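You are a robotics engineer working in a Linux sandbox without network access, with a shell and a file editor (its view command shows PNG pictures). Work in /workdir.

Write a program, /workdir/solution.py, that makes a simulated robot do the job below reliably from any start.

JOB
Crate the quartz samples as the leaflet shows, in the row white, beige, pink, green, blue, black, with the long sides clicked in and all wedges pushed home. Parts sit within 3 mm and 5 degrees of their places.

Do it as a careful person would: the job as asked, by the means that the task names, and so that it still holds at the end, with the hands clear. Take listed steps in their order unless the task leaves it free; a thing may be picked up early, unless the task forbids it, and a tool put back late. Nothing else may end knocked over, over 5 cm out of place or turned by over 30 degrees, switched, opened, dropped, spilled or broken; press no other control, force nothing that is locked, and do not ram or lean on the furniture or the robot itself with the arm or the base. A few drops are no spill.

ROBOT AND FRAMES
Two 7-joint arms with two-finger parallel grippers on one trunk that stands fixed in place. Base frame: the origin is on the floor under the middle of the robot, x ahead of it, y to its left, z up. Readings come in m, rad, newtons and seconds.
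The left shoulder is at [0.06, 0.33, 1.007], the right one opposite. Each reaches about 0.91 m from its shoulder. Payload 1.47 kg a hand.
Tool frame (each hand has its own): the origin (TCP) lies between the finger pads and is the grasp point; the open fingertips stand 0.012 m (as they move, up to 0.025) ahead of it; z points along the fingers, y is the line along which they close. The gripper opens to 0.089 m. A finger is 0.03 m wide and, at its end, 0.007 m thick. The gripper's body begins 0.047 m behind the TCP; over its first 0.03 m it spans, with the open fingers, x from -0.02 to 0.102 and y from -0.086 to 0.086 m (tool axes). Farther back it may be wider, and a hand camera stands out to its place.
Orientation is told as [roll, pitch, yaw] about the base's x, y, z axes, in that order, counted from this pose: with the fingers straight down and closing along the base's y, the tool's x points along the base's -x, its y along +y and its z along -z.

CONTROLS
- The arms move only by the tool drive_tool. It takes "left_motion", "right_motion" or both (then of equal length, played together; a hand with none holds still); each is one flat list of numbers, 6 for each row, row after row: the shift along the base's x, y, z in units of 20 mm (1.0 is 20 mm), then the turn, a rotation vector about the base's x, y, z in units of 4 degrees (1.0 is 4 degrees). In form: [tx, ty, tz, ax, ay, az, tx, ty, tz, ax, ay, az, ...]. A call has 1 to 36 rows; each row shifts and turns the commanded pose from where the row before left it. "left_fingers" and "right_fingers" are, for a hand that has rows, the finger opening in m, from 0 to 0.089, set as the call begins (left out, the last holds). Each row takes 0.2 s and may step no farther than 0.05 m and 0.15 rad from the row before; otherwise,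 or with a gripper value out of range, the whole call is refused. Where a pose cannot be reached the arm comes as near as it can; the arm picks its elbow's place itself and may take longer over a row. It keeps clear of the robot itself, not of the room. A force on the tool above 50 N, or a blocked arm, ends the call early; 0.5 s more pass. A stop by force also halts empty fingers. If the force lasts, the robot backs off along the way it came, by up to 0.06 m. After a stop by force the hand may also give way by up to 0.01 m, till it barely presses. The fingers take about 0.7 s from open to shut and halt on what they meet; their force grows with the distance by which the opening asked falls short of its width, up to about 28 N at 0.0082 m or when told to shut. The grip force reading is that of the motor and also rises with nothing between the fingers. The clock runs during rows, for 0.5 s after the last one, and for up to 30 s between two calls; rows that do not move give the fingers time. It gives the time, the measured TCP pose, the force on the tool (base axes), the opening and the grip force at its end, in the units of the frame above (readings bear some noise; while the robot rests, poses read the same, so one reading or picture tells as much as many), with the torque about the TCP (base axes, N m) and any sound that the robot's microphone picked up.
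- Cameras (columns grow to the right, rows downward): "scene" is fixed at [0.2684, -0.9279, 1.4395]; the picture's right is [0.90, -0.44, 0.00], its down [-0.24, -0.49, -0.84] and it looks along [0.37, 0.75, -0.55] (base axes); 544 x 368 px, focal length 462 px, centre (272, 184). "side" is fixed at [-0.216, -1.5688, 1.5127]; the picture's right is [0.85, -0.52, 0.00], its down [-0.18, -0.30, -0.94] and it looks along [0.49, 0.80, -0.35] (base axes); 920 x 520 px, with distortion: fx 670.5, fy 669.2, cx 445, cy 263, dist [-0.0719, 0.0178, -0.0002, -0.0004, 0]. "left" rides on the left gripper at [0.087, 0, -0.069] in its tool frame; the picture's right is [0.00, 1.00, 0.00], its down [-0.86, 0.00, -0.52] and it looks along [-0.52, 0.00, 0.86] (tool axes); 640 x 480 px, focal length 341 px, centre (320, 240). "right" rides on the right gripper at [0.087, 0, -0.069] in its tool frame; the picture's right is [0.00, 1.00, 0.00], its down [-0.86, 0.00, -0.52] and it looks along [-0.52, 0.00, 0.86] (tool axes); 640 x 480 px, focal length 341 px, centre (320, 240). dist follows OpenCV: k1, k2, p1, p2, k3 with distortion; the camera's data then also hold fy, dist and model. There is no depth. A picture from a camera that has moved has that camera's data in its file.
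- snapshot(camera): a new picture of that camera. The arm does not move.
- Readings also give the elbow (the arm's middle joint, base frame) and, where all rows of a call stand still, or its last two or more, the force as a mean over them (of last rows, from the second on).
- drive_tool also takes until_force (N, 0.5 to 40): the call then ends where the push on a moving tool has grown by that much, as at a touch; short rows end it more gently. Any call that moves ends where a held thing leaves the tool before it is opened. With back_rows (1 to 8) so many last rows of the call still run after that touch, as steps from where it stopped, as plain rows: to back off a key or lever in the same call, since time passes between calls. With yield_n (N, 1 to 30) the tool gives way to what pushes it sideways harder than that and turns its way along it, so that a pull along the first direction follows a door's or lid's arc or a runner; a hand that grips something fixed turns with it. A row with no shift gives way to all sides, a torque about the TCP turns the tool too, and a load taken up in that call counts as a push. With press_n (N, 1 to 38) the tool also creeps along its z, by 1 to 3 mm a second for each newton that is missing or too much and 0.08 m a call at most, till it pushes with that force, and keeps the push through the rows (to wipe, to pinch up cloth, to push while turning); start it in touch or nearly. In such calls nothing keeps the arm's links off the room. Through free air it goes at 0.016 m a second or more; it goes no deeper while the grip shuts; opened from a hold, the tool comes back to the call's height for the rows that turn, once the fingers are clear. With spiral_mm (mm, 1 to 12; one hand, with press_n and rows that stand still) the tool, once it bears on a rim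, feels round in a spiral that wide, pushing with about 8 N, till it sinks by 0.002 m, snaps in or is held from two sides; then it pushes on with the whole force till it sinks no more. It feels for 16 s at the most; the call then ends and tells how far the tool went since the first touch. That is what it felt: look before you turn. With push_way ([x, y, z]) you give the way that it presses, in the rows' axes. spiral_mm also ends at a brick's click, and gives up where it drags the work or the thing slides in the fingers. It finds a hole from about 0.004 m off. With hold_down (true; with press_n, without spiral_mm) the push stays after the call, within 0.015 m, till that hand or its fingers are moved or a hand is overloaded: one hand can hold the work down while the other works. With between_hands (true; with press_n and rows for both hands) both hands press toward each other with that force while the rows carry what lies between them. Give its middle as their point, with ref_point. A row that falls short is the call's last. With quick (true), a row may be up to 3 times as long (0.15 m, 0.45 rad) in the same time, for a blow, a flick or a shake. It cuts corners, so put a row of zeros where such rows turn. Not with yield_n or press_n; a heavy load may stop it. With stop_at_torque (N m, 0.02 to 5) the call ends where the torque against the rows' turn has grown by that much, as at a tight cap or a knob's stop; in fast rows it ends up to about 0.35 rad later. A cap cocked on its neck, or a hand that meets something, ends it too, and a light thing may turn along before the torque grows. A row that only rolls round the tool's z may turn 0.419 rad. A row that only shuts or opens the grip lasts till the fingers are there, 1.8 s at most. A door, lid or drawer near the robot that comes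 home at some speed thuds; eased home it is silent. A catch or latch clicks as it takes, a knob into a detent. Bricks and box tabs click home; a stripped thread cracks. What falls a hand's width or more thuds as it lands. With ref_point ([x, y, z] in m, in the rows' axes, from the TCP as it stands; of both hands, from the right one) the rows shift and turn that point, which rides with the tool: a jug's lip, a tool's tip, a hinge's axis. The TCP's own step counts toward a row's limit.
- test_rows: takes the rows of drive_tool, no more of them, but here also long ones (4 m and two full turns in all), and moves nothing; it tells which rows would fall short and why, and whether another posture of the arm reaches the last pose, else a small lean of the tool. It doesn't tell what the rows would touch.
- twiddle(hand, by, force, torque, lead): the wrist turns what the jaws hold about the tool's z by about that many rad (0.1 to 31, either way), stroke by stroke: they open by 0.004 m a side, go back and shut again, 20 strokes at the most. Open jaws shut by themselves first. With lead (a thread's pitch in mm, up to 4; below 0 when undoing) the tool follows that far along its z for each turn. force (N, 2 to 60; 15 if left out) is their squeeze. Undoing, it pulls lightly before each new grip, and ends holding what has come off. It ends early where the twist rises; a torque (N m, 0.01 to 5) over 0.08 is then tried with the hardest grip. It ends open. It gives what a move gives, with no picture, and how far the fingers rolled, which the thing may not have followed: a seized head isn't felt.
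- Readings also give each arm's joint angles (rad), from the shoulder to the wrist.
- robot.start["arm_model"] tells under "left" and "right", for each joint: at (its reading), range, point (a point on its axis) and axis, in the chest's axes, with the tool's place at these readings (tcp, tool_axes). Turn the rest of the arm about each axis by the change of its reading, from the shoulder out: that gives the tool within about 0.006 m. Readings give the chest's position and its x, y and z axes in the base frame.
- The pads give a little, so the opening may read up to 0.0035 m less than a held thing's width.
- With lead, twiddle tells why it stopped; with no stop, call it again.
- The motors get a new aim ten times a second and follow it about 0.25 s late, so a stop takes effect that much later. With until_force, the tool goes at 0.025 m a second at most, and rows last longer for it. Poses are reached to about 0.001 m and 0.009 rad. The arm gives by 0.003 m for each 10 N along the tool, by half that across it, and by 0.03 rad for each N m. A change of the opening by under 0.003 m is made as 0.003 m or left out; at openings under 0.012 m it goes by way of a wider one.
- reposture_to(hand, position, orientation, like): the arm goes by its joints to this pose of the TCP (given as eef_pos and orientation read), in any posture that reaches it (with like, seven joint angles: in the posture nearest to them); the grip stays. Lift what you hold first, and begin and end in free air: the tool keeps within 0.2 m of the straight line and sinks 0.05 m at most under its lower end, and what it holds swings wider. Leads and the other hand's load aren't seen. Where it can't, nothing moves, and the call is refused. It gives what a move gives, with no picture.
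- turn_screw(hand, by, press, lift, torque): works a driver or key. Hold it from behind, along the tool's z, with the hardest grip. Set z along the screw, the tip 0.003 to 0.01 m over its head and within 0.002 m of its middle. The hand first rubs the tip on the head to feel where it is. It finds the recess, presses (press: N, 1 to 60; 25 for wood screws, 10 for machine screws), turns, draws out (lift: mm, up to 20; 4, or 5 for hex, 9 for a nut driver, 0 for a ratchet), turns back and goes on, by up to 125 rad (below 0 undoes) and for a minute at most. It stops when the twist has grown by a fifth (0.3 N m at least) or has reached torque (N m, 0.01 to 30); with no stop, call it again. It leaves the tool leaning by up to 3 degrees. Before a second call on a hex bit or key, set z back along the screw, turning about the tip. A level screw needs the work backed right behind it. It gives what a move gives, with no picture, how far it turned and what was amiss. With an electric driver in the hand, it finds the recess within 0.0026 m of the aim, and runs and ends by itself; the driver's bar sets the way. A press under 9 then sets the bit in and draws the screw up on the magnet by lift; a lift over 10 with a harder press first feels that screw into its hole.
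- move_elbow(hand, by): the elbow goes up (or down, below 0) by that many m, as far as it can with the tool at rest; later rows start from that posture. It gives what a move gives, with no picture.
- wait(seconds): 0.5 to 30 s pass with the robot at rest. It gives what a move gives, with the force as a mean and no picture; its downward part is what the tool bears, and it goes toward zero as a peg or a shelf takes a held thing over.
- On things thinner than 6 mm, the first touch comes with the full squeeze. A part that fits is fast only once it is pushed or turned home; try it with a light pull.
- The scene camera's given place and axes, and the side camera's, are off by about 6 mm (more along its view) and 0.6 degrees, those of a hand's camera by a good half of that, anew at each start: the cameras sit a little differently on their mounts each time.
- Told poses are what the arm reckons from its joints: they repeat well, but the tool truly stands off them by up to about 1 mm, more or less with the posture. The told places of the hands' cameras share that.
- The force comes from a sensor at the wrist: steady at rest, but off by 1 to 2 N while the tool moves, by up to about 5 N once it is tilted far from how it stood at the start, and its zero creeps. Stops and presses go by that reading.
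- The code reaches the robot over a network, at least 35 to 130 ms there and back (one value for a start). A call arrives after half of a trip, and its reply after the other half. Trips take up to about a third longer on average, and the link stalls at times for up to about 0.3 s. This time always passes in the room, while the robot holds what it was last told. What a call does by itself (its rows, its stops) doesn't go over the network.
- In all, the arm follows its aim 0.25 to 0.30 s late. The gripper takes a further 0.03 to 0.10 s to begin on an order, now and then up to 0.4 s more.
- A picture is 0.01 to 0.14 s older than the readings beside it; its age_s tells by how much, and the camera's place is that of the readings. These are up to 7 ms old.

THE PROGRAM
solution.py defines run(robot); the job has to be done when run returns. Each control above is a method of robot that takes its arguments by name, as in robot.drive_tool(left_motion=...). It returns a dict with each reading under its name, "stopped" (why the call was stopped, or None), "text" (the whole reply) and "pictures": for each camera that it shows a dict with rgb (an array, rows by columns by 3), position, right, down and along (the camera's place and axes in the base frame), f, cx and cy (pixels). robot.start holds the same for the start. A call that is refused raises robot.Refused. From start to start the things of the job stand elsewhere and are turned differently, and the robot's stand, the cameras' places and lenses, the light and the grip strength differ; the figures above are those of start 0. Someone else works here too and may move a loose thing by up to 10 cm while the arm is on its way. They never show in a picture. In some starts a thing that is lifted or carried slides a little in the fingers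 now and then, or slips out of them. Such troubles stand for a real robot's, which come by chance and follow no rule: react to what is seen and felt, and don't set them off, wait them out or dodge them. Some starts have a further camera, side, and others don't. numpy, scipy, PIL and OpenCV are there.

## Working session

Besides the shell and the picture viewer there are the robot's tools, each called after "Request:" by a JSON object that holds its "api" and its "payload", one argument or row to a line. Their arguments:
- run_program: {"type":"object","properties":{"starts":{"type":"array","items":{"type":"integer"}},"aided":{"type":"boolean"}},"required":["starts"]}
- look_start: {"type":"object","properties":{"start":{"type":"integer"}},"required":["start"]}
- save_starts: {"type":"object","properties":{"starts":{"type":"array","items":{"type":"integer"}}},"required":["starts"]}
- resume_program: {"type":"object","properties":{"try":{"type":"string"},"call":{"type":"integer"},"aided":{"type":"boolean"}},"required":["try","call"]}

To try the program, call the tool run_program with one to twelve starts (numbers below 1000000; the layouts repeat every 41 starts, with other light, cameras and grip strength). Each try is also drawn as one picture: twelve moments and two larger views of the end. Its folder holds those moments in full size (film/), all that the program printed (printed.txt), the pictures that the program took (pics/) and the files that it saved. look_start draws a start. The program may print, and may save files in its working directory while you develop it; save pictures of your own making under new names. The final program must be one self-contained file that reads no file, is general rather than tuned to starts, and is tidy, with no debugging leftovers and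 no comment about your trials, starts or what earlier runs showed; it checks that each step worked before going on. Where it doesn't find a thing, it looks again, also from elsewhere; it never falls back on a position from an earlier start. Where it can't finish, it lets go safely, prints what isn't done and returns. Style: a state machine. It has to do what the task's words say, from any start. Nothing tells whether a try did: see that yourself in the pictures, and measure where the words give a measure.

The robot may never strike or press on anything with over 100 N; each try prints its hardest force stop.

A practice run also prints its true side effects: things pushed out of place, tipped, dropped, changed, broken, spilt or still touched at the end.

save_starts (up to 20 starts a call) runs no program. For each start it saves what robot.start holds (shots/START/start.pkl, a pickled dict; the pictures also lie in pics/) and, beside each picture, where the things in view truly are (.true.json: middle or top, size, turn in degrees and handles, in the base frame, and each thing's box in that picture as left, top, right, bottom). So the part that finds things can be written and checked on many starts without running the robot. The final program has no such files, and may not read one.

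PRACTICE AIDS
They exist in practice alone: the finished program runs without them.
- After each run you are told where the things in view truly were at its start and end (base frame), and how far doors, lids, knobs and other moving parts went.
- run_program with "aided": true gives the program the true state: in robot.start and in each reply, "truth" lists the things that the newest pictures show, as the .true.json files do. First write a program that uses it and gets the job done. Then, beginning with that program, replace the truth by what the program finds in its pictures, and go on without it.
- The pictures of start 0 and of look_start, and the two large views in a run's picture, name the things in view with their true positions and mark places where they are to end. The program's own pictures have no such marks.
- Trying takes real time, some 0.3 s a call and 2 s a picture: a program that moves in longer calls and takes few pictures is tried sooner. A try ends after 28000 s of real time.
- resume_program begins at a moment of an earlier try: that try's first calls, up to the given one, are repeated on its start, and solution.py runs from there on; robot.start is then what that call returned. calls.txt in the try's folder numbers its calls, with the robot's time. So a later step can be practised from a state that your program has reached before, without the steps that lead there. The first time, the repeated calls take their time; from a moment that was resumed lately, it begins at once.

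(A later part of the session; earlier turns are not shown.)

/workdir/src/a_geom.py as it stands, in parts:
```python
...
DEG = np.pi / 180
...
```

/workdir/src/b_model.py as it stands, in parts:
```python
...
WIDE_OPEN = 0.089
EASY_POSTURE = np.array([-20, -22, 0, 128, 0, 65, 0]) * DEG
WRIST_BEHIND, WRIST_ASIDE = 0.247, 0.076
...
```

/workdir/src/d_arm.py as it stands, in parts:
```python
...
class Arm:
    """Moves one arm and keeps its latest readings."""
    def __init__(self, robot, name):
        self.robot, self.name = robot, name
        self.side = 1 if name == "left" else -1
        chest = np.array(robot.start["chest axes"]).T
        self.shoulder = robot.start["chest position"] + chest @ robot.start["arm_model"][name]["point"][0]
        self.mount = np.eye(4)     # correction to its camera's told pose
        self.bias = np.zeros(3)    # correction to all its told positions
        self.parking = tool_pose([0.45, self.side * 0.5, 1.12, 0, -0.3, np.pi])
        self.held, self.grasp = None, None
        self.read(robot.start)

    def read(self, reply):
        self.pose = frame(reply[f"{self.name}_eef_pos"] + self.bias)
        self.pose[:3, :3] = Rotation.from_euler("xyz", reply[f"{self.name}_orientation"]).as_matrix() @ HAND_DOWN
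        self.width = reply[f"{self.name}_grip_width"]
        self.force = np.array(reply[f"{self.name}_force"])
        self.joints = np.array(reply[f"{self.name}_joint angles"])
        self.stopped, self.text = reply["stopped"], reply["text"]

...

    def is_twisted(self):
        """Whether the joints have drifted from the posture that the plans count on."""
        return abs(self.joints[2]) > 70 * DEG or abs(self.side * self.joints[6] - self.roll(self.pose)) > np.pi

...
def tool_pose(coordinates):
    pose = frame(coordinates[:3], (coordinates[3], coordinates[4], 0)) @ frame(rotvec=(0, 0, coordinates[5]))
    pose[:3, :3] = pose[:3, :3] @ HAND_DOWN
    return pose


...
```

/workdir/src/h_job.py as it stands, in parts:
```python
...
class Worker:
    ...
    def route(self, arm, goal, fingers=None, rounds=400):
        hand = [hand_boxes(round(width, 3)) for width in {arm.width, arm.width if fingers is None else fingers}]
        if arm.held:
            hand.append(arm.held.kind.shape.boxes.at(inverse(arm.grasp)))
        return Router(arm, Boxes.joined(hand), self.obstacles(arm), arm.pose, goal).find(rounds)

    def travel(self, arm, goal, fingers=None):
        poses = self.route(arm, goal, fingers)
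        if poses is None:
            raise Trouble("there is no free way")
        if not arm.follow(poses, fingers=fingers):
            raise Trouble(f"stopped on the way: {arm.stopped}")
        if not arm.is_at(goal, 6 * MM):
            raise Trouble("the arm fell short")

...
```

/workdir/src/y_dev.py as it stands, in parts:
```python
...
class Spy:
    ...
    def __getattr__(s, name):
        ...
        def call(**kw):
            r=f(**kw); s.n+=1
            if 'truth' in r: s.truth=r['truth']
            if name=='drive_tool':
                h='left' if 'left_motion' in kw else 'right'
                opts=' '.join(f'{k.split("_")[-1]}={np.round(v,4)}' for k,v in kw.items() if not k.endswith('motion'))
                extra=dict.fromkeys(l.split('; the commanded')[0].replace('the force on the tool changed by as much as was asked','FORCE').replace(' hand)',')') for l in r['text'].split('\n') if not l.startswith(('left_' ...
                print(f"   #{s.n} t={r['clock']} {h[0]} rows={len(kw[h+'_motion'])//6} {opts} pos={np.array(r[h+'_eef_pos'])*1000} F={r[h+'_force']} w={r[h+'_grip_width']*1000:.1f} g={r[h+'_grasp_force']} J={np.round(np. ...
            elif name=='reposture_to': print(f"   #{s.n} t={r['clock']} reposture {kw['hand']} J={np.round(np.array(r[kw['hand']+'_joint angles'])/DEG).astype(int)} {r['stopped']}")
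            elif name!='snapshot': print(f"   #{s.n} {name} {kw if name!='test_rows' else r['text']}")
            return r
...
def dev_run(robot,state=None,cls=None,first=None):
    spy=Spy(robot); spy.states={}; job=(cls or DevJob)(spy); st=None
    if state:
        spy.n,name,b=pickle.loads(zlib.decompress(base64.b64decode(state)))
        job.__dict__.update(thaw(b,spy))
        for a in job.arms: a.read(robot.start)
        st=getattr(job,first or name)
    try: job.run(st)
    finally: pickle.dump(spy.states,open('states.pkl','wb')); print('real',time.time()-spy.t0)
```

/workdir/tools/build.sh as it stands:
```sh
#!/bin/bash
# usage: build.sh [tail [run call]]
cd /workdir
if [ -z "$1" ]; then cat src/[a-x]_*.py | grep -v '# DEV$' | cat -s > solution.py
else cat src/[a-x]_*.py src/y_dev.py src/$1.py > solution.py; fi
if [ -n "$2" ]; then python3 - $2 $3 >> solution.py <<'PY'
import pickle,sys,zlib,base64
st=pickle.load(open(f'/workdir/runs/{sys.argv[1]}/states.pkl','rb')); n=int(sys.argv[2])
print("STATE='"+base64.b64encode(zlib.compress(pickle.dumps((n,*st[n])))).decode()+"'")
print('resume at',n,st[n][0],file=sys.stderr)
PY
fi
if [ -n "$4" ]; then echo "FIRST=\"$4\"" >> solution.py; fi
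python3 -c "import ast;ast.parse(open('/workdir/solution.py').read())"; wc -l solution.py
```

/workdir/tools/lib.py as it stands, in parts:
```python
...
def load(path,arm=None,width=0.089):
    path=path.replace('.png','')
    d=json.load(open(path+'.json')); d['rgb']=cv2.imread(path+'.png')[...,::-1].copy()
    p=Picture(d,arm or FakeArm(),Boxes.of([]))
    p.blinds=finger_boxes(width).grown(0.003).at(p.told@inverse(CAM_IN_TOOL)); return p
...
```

```bash
cd /workdir && python3 - <<'EOF'
p='src/d_arm.py'; s=open(p).read()
s=s.replace("tool_pose([0.45, self.side * 0.5, 1.12, 0, -0.3, np.pi])","tool_pose([0.55, self.side * 0.56, 1.07, 0, -0.05, np.pi + self.side * 0.4])")
s=s.replace('''    def is_twisted(self):''','''    def raise_elbow(self):
        """An elbow that has drifted sideways would swing the shoulder round to its stop."""
        if abs(self.joints[2]) > 30 * DEG:
            self.read(self.robot.move_elbow(hand=self.name, by=0.15))

    def is_twisted(self):''')
open(p,'w').write(s)
p='src/b_model.py'; s=open(p).read()
s=s.replace("np.array([-20, -22, 0, 128, 0, 65, 0])","np.array([-25, 5, 0, 95, 0, 90, 0])")
open(p,'w').write(s)
p='src/h_job.py'; s=open(p).read()
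s=s.replace('''        poses = self.route(arm, goal, fingers)
''','''        arm.raise_elbow()
        poses = self.route(arm, goal, fingers)
''')
open(p,'w').write(s)
p='src/y_dev.py'; s=open(p).read()
s=s.replace('''elif name=='reposture_to': print(f"   #{s.n} t={r['clock']} reposture''','''elif name in('reposture_to','move_elbow'): print(f"   #{s.n} t={r['clock']} {name} pos={np.array(r[kw['hand']+'_eef_pos'])*1000}''')
s=s.replace("        for a in job.arms: a.read(robot.start)","        for a in job.arms: a.read(robot.start); a.parking=Arm(robot,a.name).parking if 'arm_model' in robot.start else tool_pose([0.55, a.side * 0.56, 1.07, 0, -0.05, np.pi + a.side * 0.4])")
open(p,'w').write(s)
EOF
grep -n "^--\|^==\|#7[0-9]" runs/012_start3/printed.txt | cut -c1-170 | head -20; python3 -c "
import pickle;print({k:v[0] for k,v in pickle.load(open('runs/012_start3/states.pkl','rb')).items()})"; head -3 runs/012_start3/calls.txt
```

```text
1:-- choose
2:===== near comb: left tilt0 lean0 tw0 x-0 z45 open33 cost0.0 real 0
5:-- grip
9:   #70 t=172.0 l rows=4  pos=[451.8  20.1 819.9] F=[0.1, 0.4, -0.1] w=9.2 g=28.0 J=[ 63  19 -25 121  12  43 -60] 
10:-- carry
11:   #71 t=174.9 l rows=11  pos=[600.7  22.6 831.2] F=[0.0, 0.3, 0.1] w=9.2 g=27.8 J=[ 47  40 -23  86  17  57 -71] 
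14:-- lower
15:   #73 t=175.9 l rows=1  pos=[600.9  22.5 827.8] F=[0.2, 0.4, -0.1] w=9.2 g=28.1 J=[ 47  40 -23  87  18  57 -71] 
17:   #74 t=177.8 l rows=4 force=5 pos=[600.6  22.5 810.6] F=[0.3, 0.1, 0.4] w=9.2 g=27.3 J=[ 47  41 -22  87  18  55 -71] stopped in row 4 (left): FORCE
20:-- release
21:   #75 t=179.3 l rows=3 fingers=0.015 pos=[600.6  22.6 810.6] F=[0.2, 0.5, 0.0] w=14.8 g=0.0 J=[ 47  41 -22  87  18  55 -71] 
22:   #76 t=180.9 l rows=5  pos=[600.   22.5 870.5] F=[0.1, 0.2, 0.0] w=14.8 g=0.2 J=[ 47  37 -23  85  15  62 -69] 
25:-- choose
26:===== white sample: right tilt16 lean0 tw0 x-3 z79 open36 cost0.6 real 13
27:   #78 t=185.7 l rows=17  pos=[ 450.4  500.  1121.3] F=[0.6, 0.4, 0.2] w=14.8 g=0.1 J=[ 29 -33 -41 118 -19  71  -8] 
28:   #79 t=190.0 r rows=18 fingers=0.036 pos=[ 625.6 -215.6  883.2] F=[0.1, -0.4, -0.1] w=36.4 g=0.0 J=[ 131  -51 -108   99  -37   61  -58] 
30:-- grip
35:-- carry
38:-- recover
39:-- carry
{64: 'choose', 66: 'grip', 70: 'carry', 72: 'lower', 74: 'release', 77: 'choose', 80: 'grip', 84: 'carry', 85: 'recover', 86: 'recover', 87: 'recover'}
1 4.3 s reposture_to
2 7.5 s reposture_to
3 13.1 s drive_tool
```

```bash
cd /workdir && tools/build.sh z_run 012_start3 77
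```

```text
1869 solution.pyresume at 77 choose
```

Request:
{"api": "resume_program", "payload": {
  "try": "012_start3",
  "call": 77
}}

```text
start 3: the program ran to its end; ended at 737 s after 185 calls; force stops 0; side effects: cr end1 is still touched; picture: runs/013_start3/film.png
truly, at the start (base frame, m): notched comb middle [0.45, 0.02, 0.766], turned -90.0 degrees; short crate end middle [0.512, 0.33, 0.798], turned 0.0 degrees; padded batten middle [0.787, 0.077, 0.747], turned -88.0 degrees; notched comb middle [0.494, 0.02, 0.766], turned -90.0 degrees; short crate end middle [0.688, 0.33, 0.798], turned 0.0 degrees; padded batten middle [0.644, 0.23, 0.747], turned -25.0 degrees; white quartz sample middle [0.625, -0.195, 0.786], turned -90.0 degrees; beige quartz sample middle [0.475, -0.195, 0.786], turned -90.0 degrees; pink quartz sample middle [0.725, -0.195, 0.786], turned -90.0 degrees; green quartz sample middle [0.525, -0.195, 0.786], turned -90.0 degrees; blue quartz sample middle [0.675, -0.195, 0.786], turned -90.0 degrees; black quartz sample middle [0.575, -0.195, 0.786], turned -90.0 degrees; slotted crate lid middle [0.597, -0.437, 0.753], turned 137.0 degrees; red crate wedge middle [0.725, 0.499, 0.75], turned -68.0 degrees; red crate wedge middle [0.494, 0.165, 0.75], turned 14.0 degrees; red crate wedge middle [0.417, -0.043, 0.75], turned -9.0 degrees
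truly, at the end (base frame, m): notched comb middle [0.593, 0.03, 0.785], turned -91.0 degrees; short crate end middle [0.512, 0.33, 0.798], turned 0.0 degrees; padded batten middle [0.757, 0.268, 0.747], turned 0.0 degrees; notched comb middle [0.645, 0.029, 0.785], turned 88.0 degrees; short crate end middle [0.628, -0.082, 0.932], turned 0.0 degrees; padded batten middle [0.573, 0.258, 0.747], turned -25.0 degrees; white quartz sample middle [0.623, 0.112, 0.824], turned 178.0 degrees; beige quartz sample middle [0.622, 0.079, 0.824], turned -1.0 degrees; pink quartz sample middle [0.622, 0.046, 0.824], turned 178.0 degrees; green quartz sample middle [0.62, 0.012, 0.824], turned 178.0 degrees; blue quartz sample middle [0.619, -0.02, 0.824], turned -1.0 degrees; black quartz sample middle [0.618, -0.053, 0.824], turned -1.0 degrees; slotted crate lid middle [0.597, -0.437, 0.753], turned 137.0 degrees; red crate wedge middle [0.725, 0.499, 0.75], turned -68.0 degrees; red crate wedge middle [0.494, 0.165, 0.75], turned 14.0 degrees; red crate wedge middle [0.417, -0.043, 0.75], turned -9.0 degrees
18.6 -82.2 999.8] F=[0.7, -0.1, 0.6] w=9.2 g=28.1 J=[ 49  35 -14  68  -1  63  38] 
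-- carry
   #253 t=679.2 l rows=2  pos=[ 621.1  -81.5 1004.4] F=[0.4, 0.1, -0.1] w=9.2 g=27.6 J=[ 48  37 -14  65  -2  66  38] 
   fit part [-3.6  0.3  2.3 -0.   2.   0.1] share 0.60 n 76 doubt [0.2 0.1 0.2 0.5 0.5 0.1]
   fit crate [ 0.6  1.3  0.   0.  -0.   1.7] share 0.16 n 422 doubt [0.2 0.3 0.4 0.  0.  0.1] crate-station [-0.3  4.5  0.4  1.3]
-- lower
   #255 t=680.2 l rows=1  pos=[622.6 -82.  999.9] F=[1.0, 0.4, 0.2] w=8.8 g=27.7 J=[ 49  36 -15  68  -3  62  38] 
   at [  0.2  -0.9 111.1  -0.2   0.3  -0.1]
   #256 t=681.7 l rows=23 force=5 pos=[622.8 -81.9 992.5] F=[0.4, 0.1, 0.7] w=9.2 g=27.7 J=[ 49  36 -15  69  -3  61  39] stopped in row 4 (left): FORCE
   at [  0.2  -0.6 103.7  -0.1   0.5  -0.1]
   at [  0.2  -0.6 103.7  -0.1   0.5  -0.1]
   at [  0.2  -0.6 103.7  -0.1   0.5  -0.1]
   #257 t=682.9 l rows=22 force=5 pos=[622.5 -81.2 991.8] F=[0.7, 0.2, 0.0] w=8.8 g=27.8 J=[ 49  36 -14  69  -3  61  39] stopped in row 3 (left): FORCE
   at [ -0.1   0.1 103.   -0.1   0.5  -0.1]
   #258 t=700.4 l rows=2 n=9 mm=3 way=[ 0  0 -1] pos=[623.  -83.8 991.1] F=[2.9, -0.2, 7.2] w=8.8 g=27.9 J=[ 49  35 -14  71  -4  60  39] the left tool went since the first touch: [0.0, -0.0027, -0.0007]
   at [  2.3  -2.7 102.3  -0.2  -0.5  -0.6]
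   at [  2.3  -2.7 102.3  -0.2  -0.5  -0.6]
   #259 t=701.6 l rows=22 force=5 pos=[622.5 -83.9 991.4] F=[1.1, 0.1, 1.5] w=9.2 g=27.6 J=[ 49  35 -14  70  -4  60  39] stopped in row 3 (left): FORCE
   at [  1.3  -2.7 102.6  -0.1  -0.2  -0.3]
   #260 t=718.8 l rows=2 n=9 mm=3 way=[ 0  0 -1] pos=[624.2 -86.1 990.7] F=[2.5, 2.4, 7.6] w=9.2 g=28.2 J=[ 49  36 -13  68  -5  61  41] the left tool went since the first touch: [0.0024, -0.0014, -0.0005]
   at [  3.1  -4.1 101.9   0.2  -0.3   1.3]
   at [  3.1  -4.1 101.9   0.2  -0.3   1.3]
   #261 t=720.0 l rows=21 force=5 pos=[624.1 -86.4 990.6] F=[1.3, 0.3, 1.8] w=8.8 g=28.3 J=[ 48  36 -13  69  -5  61  41] stopped in row 3 (left): FORCE
   at [  3.2  -5.2 101.8  -0.2  -0.4   0.7]
   #262 t=737.3 l rows=2 n=9 mm=5 way=[ 0  0 -1] pos=[625.6 -81.  990.2] F=[-3.1, 0.0, 8.5] w=8.8 g=28.2 J=[ 47  35 -12  71  -5  59  40] the left tool went since the first touch: [0.0018, 0.005, -0.0005]
   at [  5.4  -1.  101.5  -0.8  -0.7   0.4]
Trouble in lower: the right end doesn't go in
Not done: right end, left end, far batten, near batten, lid, far right wedge, far left wedge, near right wedge, near left wedge
real 831.6155006885529
```

```bash
cd /workdir && grep -n "=====\|Trouble\|move_elbow\|fit crate\|fit part" runs/013_start3/printed.txt | cut -c1-175 | head -90
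```

```text
2:===== white sample: right tilt16 lean0 tw0 x-3 z79 open36 cost0.6 real 0
4:   #79 t=187.4 move_elbow pos=[ 449.1 -499.2 1119.2] right J=[ -5 -24 -17 120  -1  67 -22] None
6:   fit part [ 0.3 -0.8  0.1  0.   0.   0.3] share 0.67 n 39 doubt [0.3 0.4 0.5 0.5 0.  0.4]
14:   fit part [-0.8  0.5 -0.9  0.  -0.5  0.1] share 0.87 n 20 doubt [0.5 0.3 1.9 0.5 0.2 0.4]
15:   fit crate [ 0.2 -0.2  0.  -0.   0.  -0.2] share 0.61 n 657 doubt [0.1 0.1 0.2 0.  0.  0.1] crate-station [ 0.8  2.1 -0.2 -0.3]
25:   fit crate [-0.3  0.1 -0.  -0.   0.   0.1] share 0.61 n 750 doubt [0.1 0.1 0.2 0.  0.  0.1] crate-station [ 0.5  2.2 -0.2 -0.3]
26:   fit part [ 0.8  0.3 -0.4 -0.1 -0.3 -0.6] share 0.92 n 39 doubt [0.2 1.1 0.5 1.6 0.2 0.3]
28:===== beige sample: left tilt-8 lean0 tw0 x1 z78 open36 cost0.1 real 18
30:   #94 t=217.7 move_elbow pos=[ 549.5  559.7 1070.3] left J=[ 10  13 -41  87  10  80  -9] None
32:   fit part [ 0.   0.6 -0.1 -0.  -0.   0.7] share 0.61 n 39 doubt [0.2 0.4 0.7 0.5 0.  0.3]
40:   fit part [-1.4 -0.3 -0.1  0.1  0.3  0. ] share 0.84 n 33 doubt [0.1 0.3 0.3 0.4 0.2 0.4]
41:   fit crate [-0.3 -0.1 -0.2 -0.   0.   0. ] share 0.66 n 627 doubt [0.1 0.1 0.1 0.  0.  0. ] crate-station [ 0.2  2.1 -0.4 -0.3]
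51:   fit crate [ 0.4 -0.4  0.2 -0.   0.   0. ] share 0.64 n 670 doubt [0.1 0.1 0.1 0.  0.  0. ] crate-station [ 0.5  1.8 -0.2 -0.3]
52:   fit part [-0.2 -0.1 -0.6  0.3  0.5 -0.1] share 0.84 n 39 doubt [0.2 1.1 0.6 1.6 0.2 0.3]
54:===== pink sample: right tilt8 lean0 tw0 x-1 z78 open36 cost0.6 real 38
56:   #109 t=247.6 move_elbow pos=[ 548.1 -560.6 1070.4] right J=[ 19  15 -52  88  13  80 -11] None
58:   fit part [-0.5 -0.9 -0.   0.   0.   0.7] share 0.56 n 39 doubt [0.2 0.4 0.7 0.5 0.  0.3]
66:   fit part [ 0.3  0.6  1.3  0.3 -0.2 -0. ] share 0.84 n 36 doubt [0.4 0.2 1.1 0.2 0.2 0.3]
67:   fit crate [ 0.6  0.6  0.5  0.   0.  -0.1] share 0.61 n 534 doubt [0.1 0.1 0.1 0.  0.  0.1] crate-station [ 1.1  2.3  0.3 -0.4]
77:   fit crate [-0.1  0.2 -0.2 -0.   0.   0. ] share 0.60 n 598 doubt [0.1 0.1 0.2 0.  0.  0.1] crate-station [ 1.   2.6  0.1 -0.4]
78:   fit part [-0.5  0.2 -0.6 -0.2 -0.5 -0.4] share 0.85 n 39 doubt [0.3 1.1 0.5 1.6 0.2 0.3]
80:===== green sample: right tilt8 lean0 tw0 x-1 z78 open36 cost0.1 real 61
81:   #123 t=273.4 move_elbow pos=[615.6  39.  920.9] right J=[ 56  40 -30  74  17  64  27] None
83:   fit part [-0.9 -0.7  0.1  0.  -0.   0.1] share 0.50 n 39 doubt [0.3 0.4 0.7 0.5 0.  0.4]
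91:   fit part [ 1.3  0.   0.2 -0.4 -1.1  0. ] share 0.55 n 47 doubt [0.5 0.3 1.7 0.2 1.  0.4]
92:   fit crate [-0.2 -0.2  0.1  0.   0.  -0. ] share 0.61 n 393 doubt [0.1 0.1 0.2 0.  0.  0.1] crate-station [ 0.8  2.4  0.1 -0.4]
102:   fit crate [ 0.2 -0.  -0.1  0.  -0.   0. ] share 0.59 n 463 doubt [0.1 0.1 0.2 0.  0.  0.1] crate-station [ 1.   2.4 -0.  -0.4]
103:   fit part [-0.6 -0.1 -1.1  0.2 -0.6 -0.2] share 0.77 n 39 doubt [0.3 1.1 0.6 1.6 0.3 0.4]
105:===== blue sample: right tilt0 lean0 tw0 x-0 z76 open36 cost0.0 real 81
107:   fit part [ 1.1  0.1 -0.3  0.1  0.   0. ] share 0.73 n 57 doubt [0.3 0.2 0.4 0.3 0.  0.2]
114:   #143 t=309.6 move_elbow pos=[ 675.6 -193.3  850.7] right J=[ 31  41 -26  83  19  61  92] None
116:   fit part [-1.3 -0.5  0.8  0.1  0.2  0.1] share 0.69 n 46 doubt [0.2 0.2 0.2 0.2 0.1 0.4]
117:   fit crate [ 0.2  0.1  0.2  0.   0.  -0.1] share 0.59 n 298 doubt [0.1 0.1 0.2 0.  0.  0.1] crate-station [ 1.2  2.5  0.2 -0.5]
127:   fit crate [-0.2 -0.3 -0.1  0.   0.   0. ] share 0.63 n 320 doubt [0.1 0.1 0.2 0.  0.  0.1] crate-station [ 0.9  2.2  0.1 -0.4]
128:   fit part [ 0.1 -0.2 -0.5  0.2  0.2  0.2] share 0.69 n 59 doubt [0.4 0.3 0.5 0.4 0.3 0.2]
130:===== black sample: right tilt0 lean0 tw0 x-0 z76 open36 cost0.0 real 100
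132:   fit part [ 1.1 -0.1 -0.5 -0.1  0.   0.1] share 0.64 n 57 doubt [0.3 0.2 0.5 0.4 0.  0.3]
140:   fit part [-1.1 -0.8  1.3 -0.3  0.1  0.1] share 0.66 n 46 doubt [0.3 0.3 0.3 0.2 0.2 0.4]
141:   fit crate [ 0.4  0.3  0.3 -0.  -0.  -0.1] share 0.58 n 165 doubt [0.1 0.1 0.3 0.  0.  0.1] crate-station [ 1.4  2.5  0.4 -0.5]
151:   fit crate [-0.2 -0.  -0.1  0.   0.   0.1] share 0.61 n 191 doubt [0.1 0.1 0.3 0.  0.  0.1] crate-station [ 1.2  2.5  0.4 -0.4]
152:   fit part [ 0.1 -0.5 -1.3 -0.2 -0.4 -0.3] share 0.72 n 56 doubt [0.4 0.3 0.6 0.4 0.3 0.2]
154:===== far long side: left tilt24 lean0 tw0 x-6 z128 open33 cost1.1 real 120
156:   #165 t=351.8 move_elbow pos=[ 550.7  559.  1070.9] left J=[ 15  15 -48  87  13  81 -10] None
158:   fit part [-0.7  0.2  0.2  0.  -0.  -0. ] share 0.78 n 162 doubt [0.1 0.2 0.2 0.2 0.  0.1]
165:   #172 t=361.7 move_elbow pos=[596.7 375.6 903.1] left J=[ 28   6 -33 131  15  20 -17] None
168:   fit part [-3.2  1.5  0.  -0.   1.9 -0.1] share 0.56 n 71 doubt [0.1 0.2 1.2 0.2 0.5 0.2]
169:   fit crate [-0.3 -0.1 -0.6  0.   0.   0.1] share 0.65 n 187 doubt [0.2 0.1 0.3 0.  0.  0.1] crate-station [ 0.9  2.5 -0.3 -0.3]
195:   fit crate [-0.3  0.2  0.1 -0.  -0.  -0.1] share 0.55 n 355 doubt [0.1 0.1 0.2 0.  0.  0.1] crate-station [ 0.6  2.6 -0.2 -0.4]
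196:   fit part [ 1.1  0.1  1.5  0.2 -0.5 -0.2] share 0.67 n 132 doubt [0.1 0.3 0.3 0.3 0.2 0.1]
198:===== near long side: left tilt-8 lean0 tw0 x-8 z126 open33 cost0.6 real 173
200:   fit part [-0.7  0.1  0.3 -0.1 -0.  -0.1] share 0.73 n 120 doubt [0.2 0.2 0.3 0.2 0.  0.1]
207:   #193 t=408.7 move_elbow pos=[593.9 421.3 901.9] left J=[ 22  28 -38  95  16  71 -20] None
210:   fit part [ 2.4  0.6  0.5 -0.3 -1.  -0.2] share 0.45 n 61 doubt [0.4 0.1 0.2 0.2 0.2 0.1]
211:   fit crate [-0.2  0.3  0.1  0.  -0.   0. ] share 0.60 n 204 doubt [0.1 0.2 0.1 0.  0.  0.1] crate-station [ 0.3  2.9 -0.1 -0.4]
233:Trouble in lower: the near long side doesn't go in
238:   fit part [-0.6  0.4 -1.3  0.1 -0.1 -0.1] share 0.46 n 65 doubt [0.2 0.1 0.2 0.4 0.3 0.1]
239:   fit crate [ 0.4  0.2  0.2  0.  -0.  -0.1] share 0.64 n 196 doubt [0.1 0.2 0.1 0.  0.  0.1] crate-station [ 0.7  3.1  0.1 -0.4]
273:   fit crate [-1.3  0.3  0.1  0.  -0.  -0. ] share 0.60 n 309 doubt [0.1 0.1 0.1 0.  0.  0.1] crate-station [-0.6  3.4  0.2 -0.4]
274:   fit part [-1.   0.  -0.5 -0.   0.2  0.3] share 0.68 n 85 doubt [0.6 0.3 0.5 0.3 0.3 0.1]
276:===== right end: left tilt16 lean0 tw0 x-4 z116 open33 cost1.3 real 449
278:   fit part [-1.1  0.3 -0.3 -0.   0.   0. ] share 0.75 n 123 doubt [0.1 0.4 0.3 0.4 0.  0.1]
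286:   fit part [-2.8  0.   0.1  0.   1.6 -0. ] share 0.67 n 72 doubt [0.2 0.1 0.2 0.4 0.5 0.1]
287:   fit crate [-0.4 -0.2  0.1  0.  -0.   0. ] share 0.64 n 518 doubt [0.1 0.1 0.2 0.  0.  0. ] crate-station [-1.   3.1  0.4 -0.4]
313:Trouble in lower: the right end doesn't go in
318:   fit part [ 0.2  0.2  1.3  0.1 -0.5 -0. ] share 0.64 n 73 doubt [0.2 0.1 0.2 0.5 0.4 0.1]
319:   fit crate [-1.6  1.3  0.2  0.  -0.  -0.5] share 0.25 n 476 doubt [0.1 0.3 0.4 0.  0.  0.1] crate-station [-2.5  4.5  0.6 -0.9]
345:Trouble in lower: the right end doesn't go in
350:   fit part [-3.6  0.3  2.3 -0.   2.   0.1] share 0.60 n 76 doubt [0.2 0.1 0.2 0.5 0.5 0.1]
351:   fit crate [ 0.6  1.3  0.   0.  -0.   1.7] share 0.16 n 422 doubt [0.2 0.3 0.4 0.  0.  0.1] crate-station [-0.3  4.5  0.4  1.3]
373:Trouble in lower: the right end doesn't go in
```

```bash
cd /workdir && awk '/===== far long side/,/===== right end/' runs/013_start3/printed.txt | cut -c1-230
```

```text
===== far long side: left tilt24 lean0 tw0 x-6 z128 open33 cost1.1 real 120
   #164 t=350.8 r rows=17  pos=[ 548. -561. 1070.] F=[0.0, 0.1, -0.1] w=17.5 g=0.0 J=[ -1  12 -28  88   7  80  -7] 
   #165 t=351.8 move_elbow pos=[ 550.7  559.  1070.9] left J=[ 15  15 -48  87  13  81 -10] None
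   #166 t=354.3 l rows=9 fingers=0.033 pos=[572.2 375.2 929.1] F=[0.5, 0.4, 1.1] w=32.4 g=0.0 J=[ 30  -3 -35 135   3  23  -8] 
   fit part [-0.7  0.2  0.2  0.  -0.  -0. ] share 0.78 n 162 doubt [0.1 0.2 0.2 0.2 0.  0.1]
-- grip
   #168 t=355.7 l rows=3  pos=[584.  375.3 902. ] F=[0.7, 0.7, 1.0] w=32.4 g=0.0 J=[ 30   4 -34 134  11  19 -14] 
   #169 t=357.6 l rows=6 force=4 pos=[597.  375.8 875.9] F=[0.5, 0.3, 0.8] w=32.4 g=0.1 J=[ 26  10 -30 132  23  17 -23] 
   #170 t=359.2 l rows=3 fingers=0.0 pos=[597.  375.8 875.9] F=[0.2, 0.6, 0.9] w=9.2 g=27.6 J=[ 26  10 -30 132  22  17 -23] 
   #171 t=360.7 l rows=4  pos=[596.7 375.5 903.4] F=[0.5, 0.6, -0.7] w=8.8 g=27.5 J=[ 28   6 -33 131  15  20 -17] 
-- carry
   #172 t=361.7 move_elbow pos=[596.7 375.6 903.1] left J=[ 28   6 -33 131  15  20 -17] None
   #173 t=370.1 l rows=36  pos=[690.   67.2 930.4] F=[0.4, 0.8, -1.0] w=8.8 g=28.0 J=[ 29  41 -20  71  37  68 -89] 
   #174 t=371.8 l rows=5  pos=[682.5  26.8 916.8] F=[0.0, 0.7, -1.3] w=8.8 g=27.7 J=[ 31  43 -18  69  38  66 -87] 
   fit part [-3.2  1.5  0.  -0.   1.9 -0.1] share 0.56 n 71 doubt [0.1 0.2 1.2 0.2 0.5 0.2]
   fit crate [-0.3 -0.1 -0.6  0.   0.   0.1] share 0.65 n 187 doubt [0.2 0.1 0.3 0.  0.  0.1] crate-station [ 0.9  2.5 -0.3 -0.3]
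-- lower
   #176 t=373.1 l rows=2  pos=[679.8  28.1 910.8] F=[0.3, 0.8, -0.9] w=8.8 g=28.3 J=[ 30  42 -17  72  40  65 -89] 
   at [ 1.  -0.8 16.6 -0.3 -0.3 -0.2]
   #177 t=374.6 l rows=4 force=5 pos=[680.6  28.3 903.7] F=[0.2, 0.9, 0.1] w=8.8 g=28.0 J=[ 29  43 -16  72  41  64 -90] stopped in row 4 (left): FORCE
   at [ 1.1  0.2  9.5 -0.1 -0.5 -0.3]
   at [ 1.1  0.2  9.5 -0.1 -0.5 -0.3]
   at [ 1.1  0.2  9.5 -0.1 -0.5 -0.3]
   #178 t=375.8 l rows=3 force=5 pos=[679.9  28.2 903.8] F=[0.2, 1.3, 0.2] w=9.2 g=28.5 J=[ 29  42 -16  73  40  64 -90] stopped in row 3 (left): FORCE
   at [ 0.7  0.3  9.6  0.2 -0.2 -0.4]
   #179 t=384.7 l rows=2 n=9 mm=3 way=[ 0  0 -1] pos=[679.2  29.6 898.9] F=[0.2, 0.1, 1.1] w=8.8 g=27.8 J=[ 29  42 -16  73  39  63 -89] the left tool went since the first touch: [-0.0011, 0.001, -0.0047] | stopped in row 2 (left):
   at [-2.9 -0.6  4.6  0.1  0.7 -0.2]
   at [-2.9 -0.6  4.6  0.1  0.7 -0.2]
   #180 t=386.1 l rows=2 force=5 pos=[679.5  27.5 896.6] F=[-0.2, -1.8, 1.0] w=8.8 g=28.0 J=[ 29  42 -15  73  39  63 -89] stopped in row 2 (left): FORCE
   at [-1.4  0.2  2.3  0.3  1.  -0.3]
   at [-1.4  0.2  2.3  0.3  1.  -0.3]
-- click_in
   #181 t=388.0 l rows=6 n=16 n=2 way=[ 0  0 -1] pos=[679.8  26.5 895. ] F=[-2.0, -0.4, 13.4] w=9.2 g=27.6 J=[ 29  43 -15  73  39  62 -89] 
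   at [-0.1  1.1  0.7  0.6  0.9 -0.3]
   #182 t=389.9 l rows=6 n=24 n=2 way=[ 0  0 -1] pos=[679.5  25.9 893.9] F=[-1.6, -0.1, 20.8] w=9.2 g=28.1 J=[ 29  43 -15  74  39  62 -89] heard: snap
   at [ 0.6  1.  -0.4  0.7  0.8 -0.1]
   #183 t=391.4 l rows=4 n=2 n=2 way=[ 0  0 -1] pos=[679.5  25.9 893.9] F=[3.9, -1.7, 2.5] w=8.8 g=28.1 J=[ 29  42 -15  74  39  62 -89] 
   at [ 0.6  0.8 -0.4  0.6  0.8 -0.1]
-- release
   #184 t=393.7 l rows=3 fingers=0.015 pos=[679.5  25.8 894. ] F=[0.0, 0.3, 0.3] w=14.4 g=0.2 J=[ 29  42 -15  73  39  62 -89] 
   #185 t=395.3 l rows=5  pos=[677.4  52.1 945.9] F=[0.0, 0.5, 0.6] w=14.4 g=0.0 J=[ 27  38 -16  72  36  68 -88] 
   fit crate [-0.3  0.2  0.1 -0.  -0.  -0.1] share 0.55 n 355 doubt [0.1 0.1 0.2 0.  0.  0.1] crate-station [ 0.6  2.6 -0.2 -0.4]
   fit part [ 1.1  0.1  1.5  0.2 -0.5 -0.2] share 0.67 n 132 doubt [0.1 0.3 0.3 0.3 0.2 0.1]
-- choose
===== near long side: left tilt-8 lean0 tw0 x-8 z126 open33 cost0.6 real 173
   #187 t=400.9 l rows=22 fingers=0.033 pos=[603.5 419.3 932.1] F=[-0.2, 0.5, 0.7] w=32.4 g=0.0 J=[ 26  30 -45  90  19  76 -22] 
   fit part [-0.7  0.1  0.3 -0.1 -0.  -0.1] share 0.73 n 120 doubt [0.2 0.2 0.3 0.2 0.  0.1]
-- grip
   #189 t=402.6 l rows=4  pos=[597.2 420.  903. ] F=[0.1, 0.6, 0.7] w=32.4 g=0.0 J=[ 26  30 -44  95  19  72 -22] 
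   #190 t=404.4 l rows=6 force=4 pos=[593.9 421.1 873.9] F=[0.1, 0.7, 0.8] w=32.4 g=0.0 J=[ 27  33 -44  97  22  69 -24] 
   #191 t=406.1 l rows=3 fingers=0.0 pos=[593.8 421.1 873.7] F=[0.2, 0.7, 0.9] w=9.2 g=27.9 J=[ 27  33 -44  97  22  69 -24] 
   #192 t=407.6 l rows=4  pos=[593.8 421.5 902. ] F=[0.0, 0.7, -1.3] w=9.2 g=28.3 J=[ 27  31 -45  95  20  72 -23] 
-- carry
   #193 t=408.7 move_elbow pos=[593.9 421.3 901.9] left J=[ 22  28 -38  95  16  71 -20] None
   #194 t=417.0 l rows=36  pos=[573.6  31.5 913.4] F=[0.6, 0.4, -0.4] w=8.8 g=28.0 J=[ 50  32 -23  84   5  70 -63] 
   #195 t=417.9 l rows=1  pos=[573.6  31.7 913.4] F=[0.2, 0.7, -0.5] w=8.8 g=27.7 J=[ 50  32 -23  84   5  70 -63] 
   fit part [ 2.4  0.6  0.5 -0.3 -1.  -0.2] share 0.45 n 61 doubt [0.4 0.1 0.2 0.2 0.2 0.1]
   fit crate [-0.2  0.3  0.1  0.  -0.   0. ] share 0.60 n 204 doubt [0.1 0.2 0.1 0.  0.  0.1] crate-station [ 0.3  2.9 -0.1 -0.4]
-- lower
   #197 t=418.9 l rows=1  pos=[572.5  30.9 909. ] F=[0.2, 0.7, -0.7] w=8.8 g=27.9 J=[ 50  32 -23  84   4  70 -61] 
   at [ 0.9 -0.6 17.  -0.1  0.   0.1]
   #198 t=420.3 l rows=4 force=5 pos=[573.1  31.1 903.2] F=[0.0, 0.6, 1.3] w=8.8 g=28.3 J=[ 50  33 -23  85   4  69 -61] stopped in row 4 (left): FORCE
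   at [ 0.7  0.  11.2 -0.1  0.   0.2]
   at [ 0.7  0.  11.2 -0.1  0.   0.2]
   at [ 0.7  0.  11.2 -0.1  0.   0.2]
   #199 t=421.5 l rows=3 force=5 pos=[573.2  30.7 903.1] F=[0.1, 0.3, 1.2] w=8.8 g=27.6 J=[ 50  33 -23  84   4  69 -61] stopped in row 3 (left): FORCE
   at [ 1.1  0.1 11.1 -0.1  0.   0.1]
   #200 t=438.8 l rows=2 n=9 mm=3 way=[ 0  0 -1] pos=[573.2  30.  901.2] F=[-0.3, 0.0, 6.9] w=9.2 g=27.8 J=[ 48  33 -20  85   3  69 -61] the left tool went since the first touch: [0.0, -0.0007, -0.002]
   at [ 1.8 -0.1  9.2 -0.2  0.  -0.6]
   at [ 1.8 -0.1  9.2 -0.2  0.  -0.6]
   #201 t=439.9 l rows=3 force=5 pos=[573.3  30.  901.2] F=[0.7, 0.3, 0.8] w=8.8 g=28.0 J=[ 48  33 -20  85   3  69 -61] stopped in row 3 (left): FORCE
   at [ 1.8 -0.   9.2 -0.2  0.  -0.6]
   #202 t=457.2 l rows=2 n=9 mm=3 way=[ 0  0 -1] pos=[575.2  30.9 901.1] F=[-2.0, -5.4, 7.9] w=9.2 g=27.9 J=[ 47  32 -18  85   3  68 -62] the left tool went since the first touch: [0.0016, 0.0011, 0.0002]
   at [ 3.3  1.5  9.2 -0.3 -1.1 -1.1]
   at [ 3.3  1.5  9.2 -0.3 -1.1 -1.1]
   #203 t=458.3 l rows=3 force=5 pos=[575.8  30.8 901. ] F=[-0.1, -0.1, 1.4] w=9.2 g=27.5 J=[ 46  33 -18  84   3  69 -62] stopped in row 3 (left): FORCE
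   at [ 2.9  1.3  9.1 -0.7 -0.8 -0.9]
   #204 t=475.6 l rows=2 n=9 mm=5 way=[ 0  0 -1] pos=[576.3  25.9 899.2] F=[-1.6, 0.4, 7.7] w=9.2 g=28.0 J=[ 45  33 -16  83   2  69 -60] the left tool went since the first touch: [0.0003, -0.005, -0.0019]
   at [ 7.8  2.3  7.3 -0.6 -0.9  0.2]
Trouble in lower: the near long side doesn't go in
-- recover
   #205 t=476.8 l rows=2  pos=[573.4  34.5 907.3] F=[0.1, 0.5, -0.4] w=9.2 g=27.5 J=[ 45  31 -16  85   1  70 -60] 
-- carry
   #206 t=477.9 l rows=2  pos=[572.8  31.8 912.7] F=[0.2, 0.5, -0.6] w=8.8 g=28.2 J=[ 46  31 -17  84   0  70 -59] 
   fit part [-0.6  0.4 -1.3  0.1 -0.1 -0.1] share 0.46 n 65 doubt [0.2 0.1 0.2 0.4 0.3 0.1]
   fit crate [ 0.4  0.2  0.2  0.  -0.  -0.1] share 0.64 n 196 doubt [0.1 0.2 0.1 0.  0.  0.1] crate-station [ 0.7  3.1  0.1 -0.4]
-- lower
   #208 t=478.9 l rows=1  pos=[572.5  30.9 910.7] F=[0.0, 0.5, -0.6] w=8.8 g=27.6 J=[ 46  31 -17  84   0  70 -59] 
   at [ 0.5 -0.  17.2  0.2 -0.1  0.2]
   #209 t=480.7 l rows=5 force=5 pos=[573.5  30.8 899.4] F=[0.2, 0.4, 0.5] w=8.8 g=27.5 J=[ 45  32 -16  85   1  68 -59] stopped in row 5 (left): FORCE
   at [ 1.6  1.   6.   0.2 -0.6  0.1]
   at [ 1.6  1.   6.   0.2 -0.6  0.1]
   at [ 1.6  1.   6.   0.2 -0.6  0.1]
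   #210 t=481.8 l rows=2 force=5 pos=[574.2  30.8 899.5] F=[0.1, 0.2, 0.9] w=8.8 g=28.3 J=[ 45  32 -16  85   1  69 -59] stopped in row 2 (left): FORCE
   at [ 1.5  0.8  6.  -0.2 -0.5  0.1]
   #211 t=499.1 l rows=2 n=9 mm=3 way=[ 0  0 -1] pos=[574.6  30.3 898.7] F=[-2.2, -3.8, 8.4] w=9.2 g=28.4 J=[ 44  32 -14  84  -1  69 -60] the left tool went since the first touch: [0.0007, -0.0005, -0.0006]
   at [ 1.1  1.   5.2 -0.2 -0.1 -1.2]
   at [ 1.1  1.   5.2 -0.2 -0.1 -1.2]
   #212 t=500.3 l rows=2 force=5 pos=[575.1  30.7 898.7] F=[-0.3, -0.6, 1.0] w=9.2 g=28.1 J=[ 43  32 -14  84   0  69 -60] stopped in row 2 (left): FORCE
   at [ 1.1  1.2  5.2 -0.4 -0.3 -0.9]
   #213 t=517.6 l rows=2 n=9 mm=3 way=[ 0  0 -1] pos=[576.2  30.7 897.9] F=[-2.7, -4.4, 8.0] w=9.6 g=28.3 J=[ 42  32 -12  84  -1  69 -60] the left tool went since the first touch: [0.0013, 0.0, -0.0006]
   at [ 1.9  1.7  4.5 -0.6 -0.6 -1.5]
   at [ 1.9  1.7  4.5 -0.6 -0.6 -1.5]
   #214 t=518.8 l rows=2 force=5 pos=[576.2  30.7 897.8] F=[-0.9, 0.0, 1.1] w=9.2 g=27.7 J=[ 42  32 -12  84  -1  69 -59] stopped in row 2 (left): FORCE
   at [ 1.6  2.   4.3 -0.5 -0.5 -1. ]
   #215 t=536.1 l rows=2 n=9 mm=5 way=[ 0  0 -1] pos=[576.3  24.8 894.8] F=[-1.8, 1.9, 3.6] w=9.2 g=28.0 J=[ 41  33 -10  83  -1  69 -58] the left tool went since the first touch: [0.0001, -0.0056, -0.003]
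   at [ 8.1  2.   1.4 -0.6 -0.8  0. ]
-- click_in
   #216 t=538.0 l rows=6 n=16 n=2 way=[ 0  0 -1] pos=[573.3  29.  889. ] F=[-4.4, 5.3, 10.9] w=9.2 g=27.5 J=[ 41  32 -10  86  -2  67 -58] 
   at [ 4.3  0.2 -4.4 -0.1 -1.   0.1]
   #217 t=539.9 l rows=6 n=24 n=2 way=[ 0  0 -1] pos=[572.8  29.4 888.6] F=[-1.3, 2.0, 20.9] w=9.2 g=27.8 J=[ 41  32 -10  87  -2  66 -57] 
   at [ 3.9  0.6 -4.8  0.3 -1.   0.3]
   #218 t=541.8 l rows=6 n=31 n=2 way=[ 0  0 -1] pos=[572.6  30.  887.4] F=[-0.4, 1.1, 28.5] w=9.2 g=27.9 J=[ 41  31 -10  87  -2  65 -57] heard: snap
   at [ 3.2  1.5 -6.   0.8 -0.9  0.1]
   #219 t=543.2 l rows=4 n=2 n=2 way=[ 0  0 -1] pos=[571.5  30.6 887.5] F=[1.9, 0.0, 3.6] w=9.2 g=27.4 J=[ 41  32 -10  87  -2  66 -57] 
   at [ 2.4 -1.  -5.9  0.2 -0.8  0.2]
-- release
   #220 t=545.1 l rows=3 fingers=0.015 pos=[571.2  30.4 887.8] F=[-1.0, -0.1, 1.6] w=15.2 g=0.0 J=[ 41  31 -10  87  -2  66 -57] 
   #221 t=547.0 l rows=6  pos=[568.5  22.1 943.8] F=[0.3, 0.3, 0.9] w=15.6 g=0.2 J=[ 41  30 -10  80  -3  76 -57] 
   fit crate [-1.3  0.3  0.1  0.  -0.  -0. ] share 0.60 n 309 doubt [0.1 0.1 0.1 0.  0.  0.1] crate-station [-0.6  3.4  0.2 -0.4]
   fit part [-1.   0.  -0.5 -0.   0.2  0.3] share 0.68 n 85 doubt [0.6 0.3 0.5 0.3 0.3 0.1]
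-- choose
===== right end: left tilt16 lean0 tw0 x-4 z116 open33 cost1.3 real 449
```

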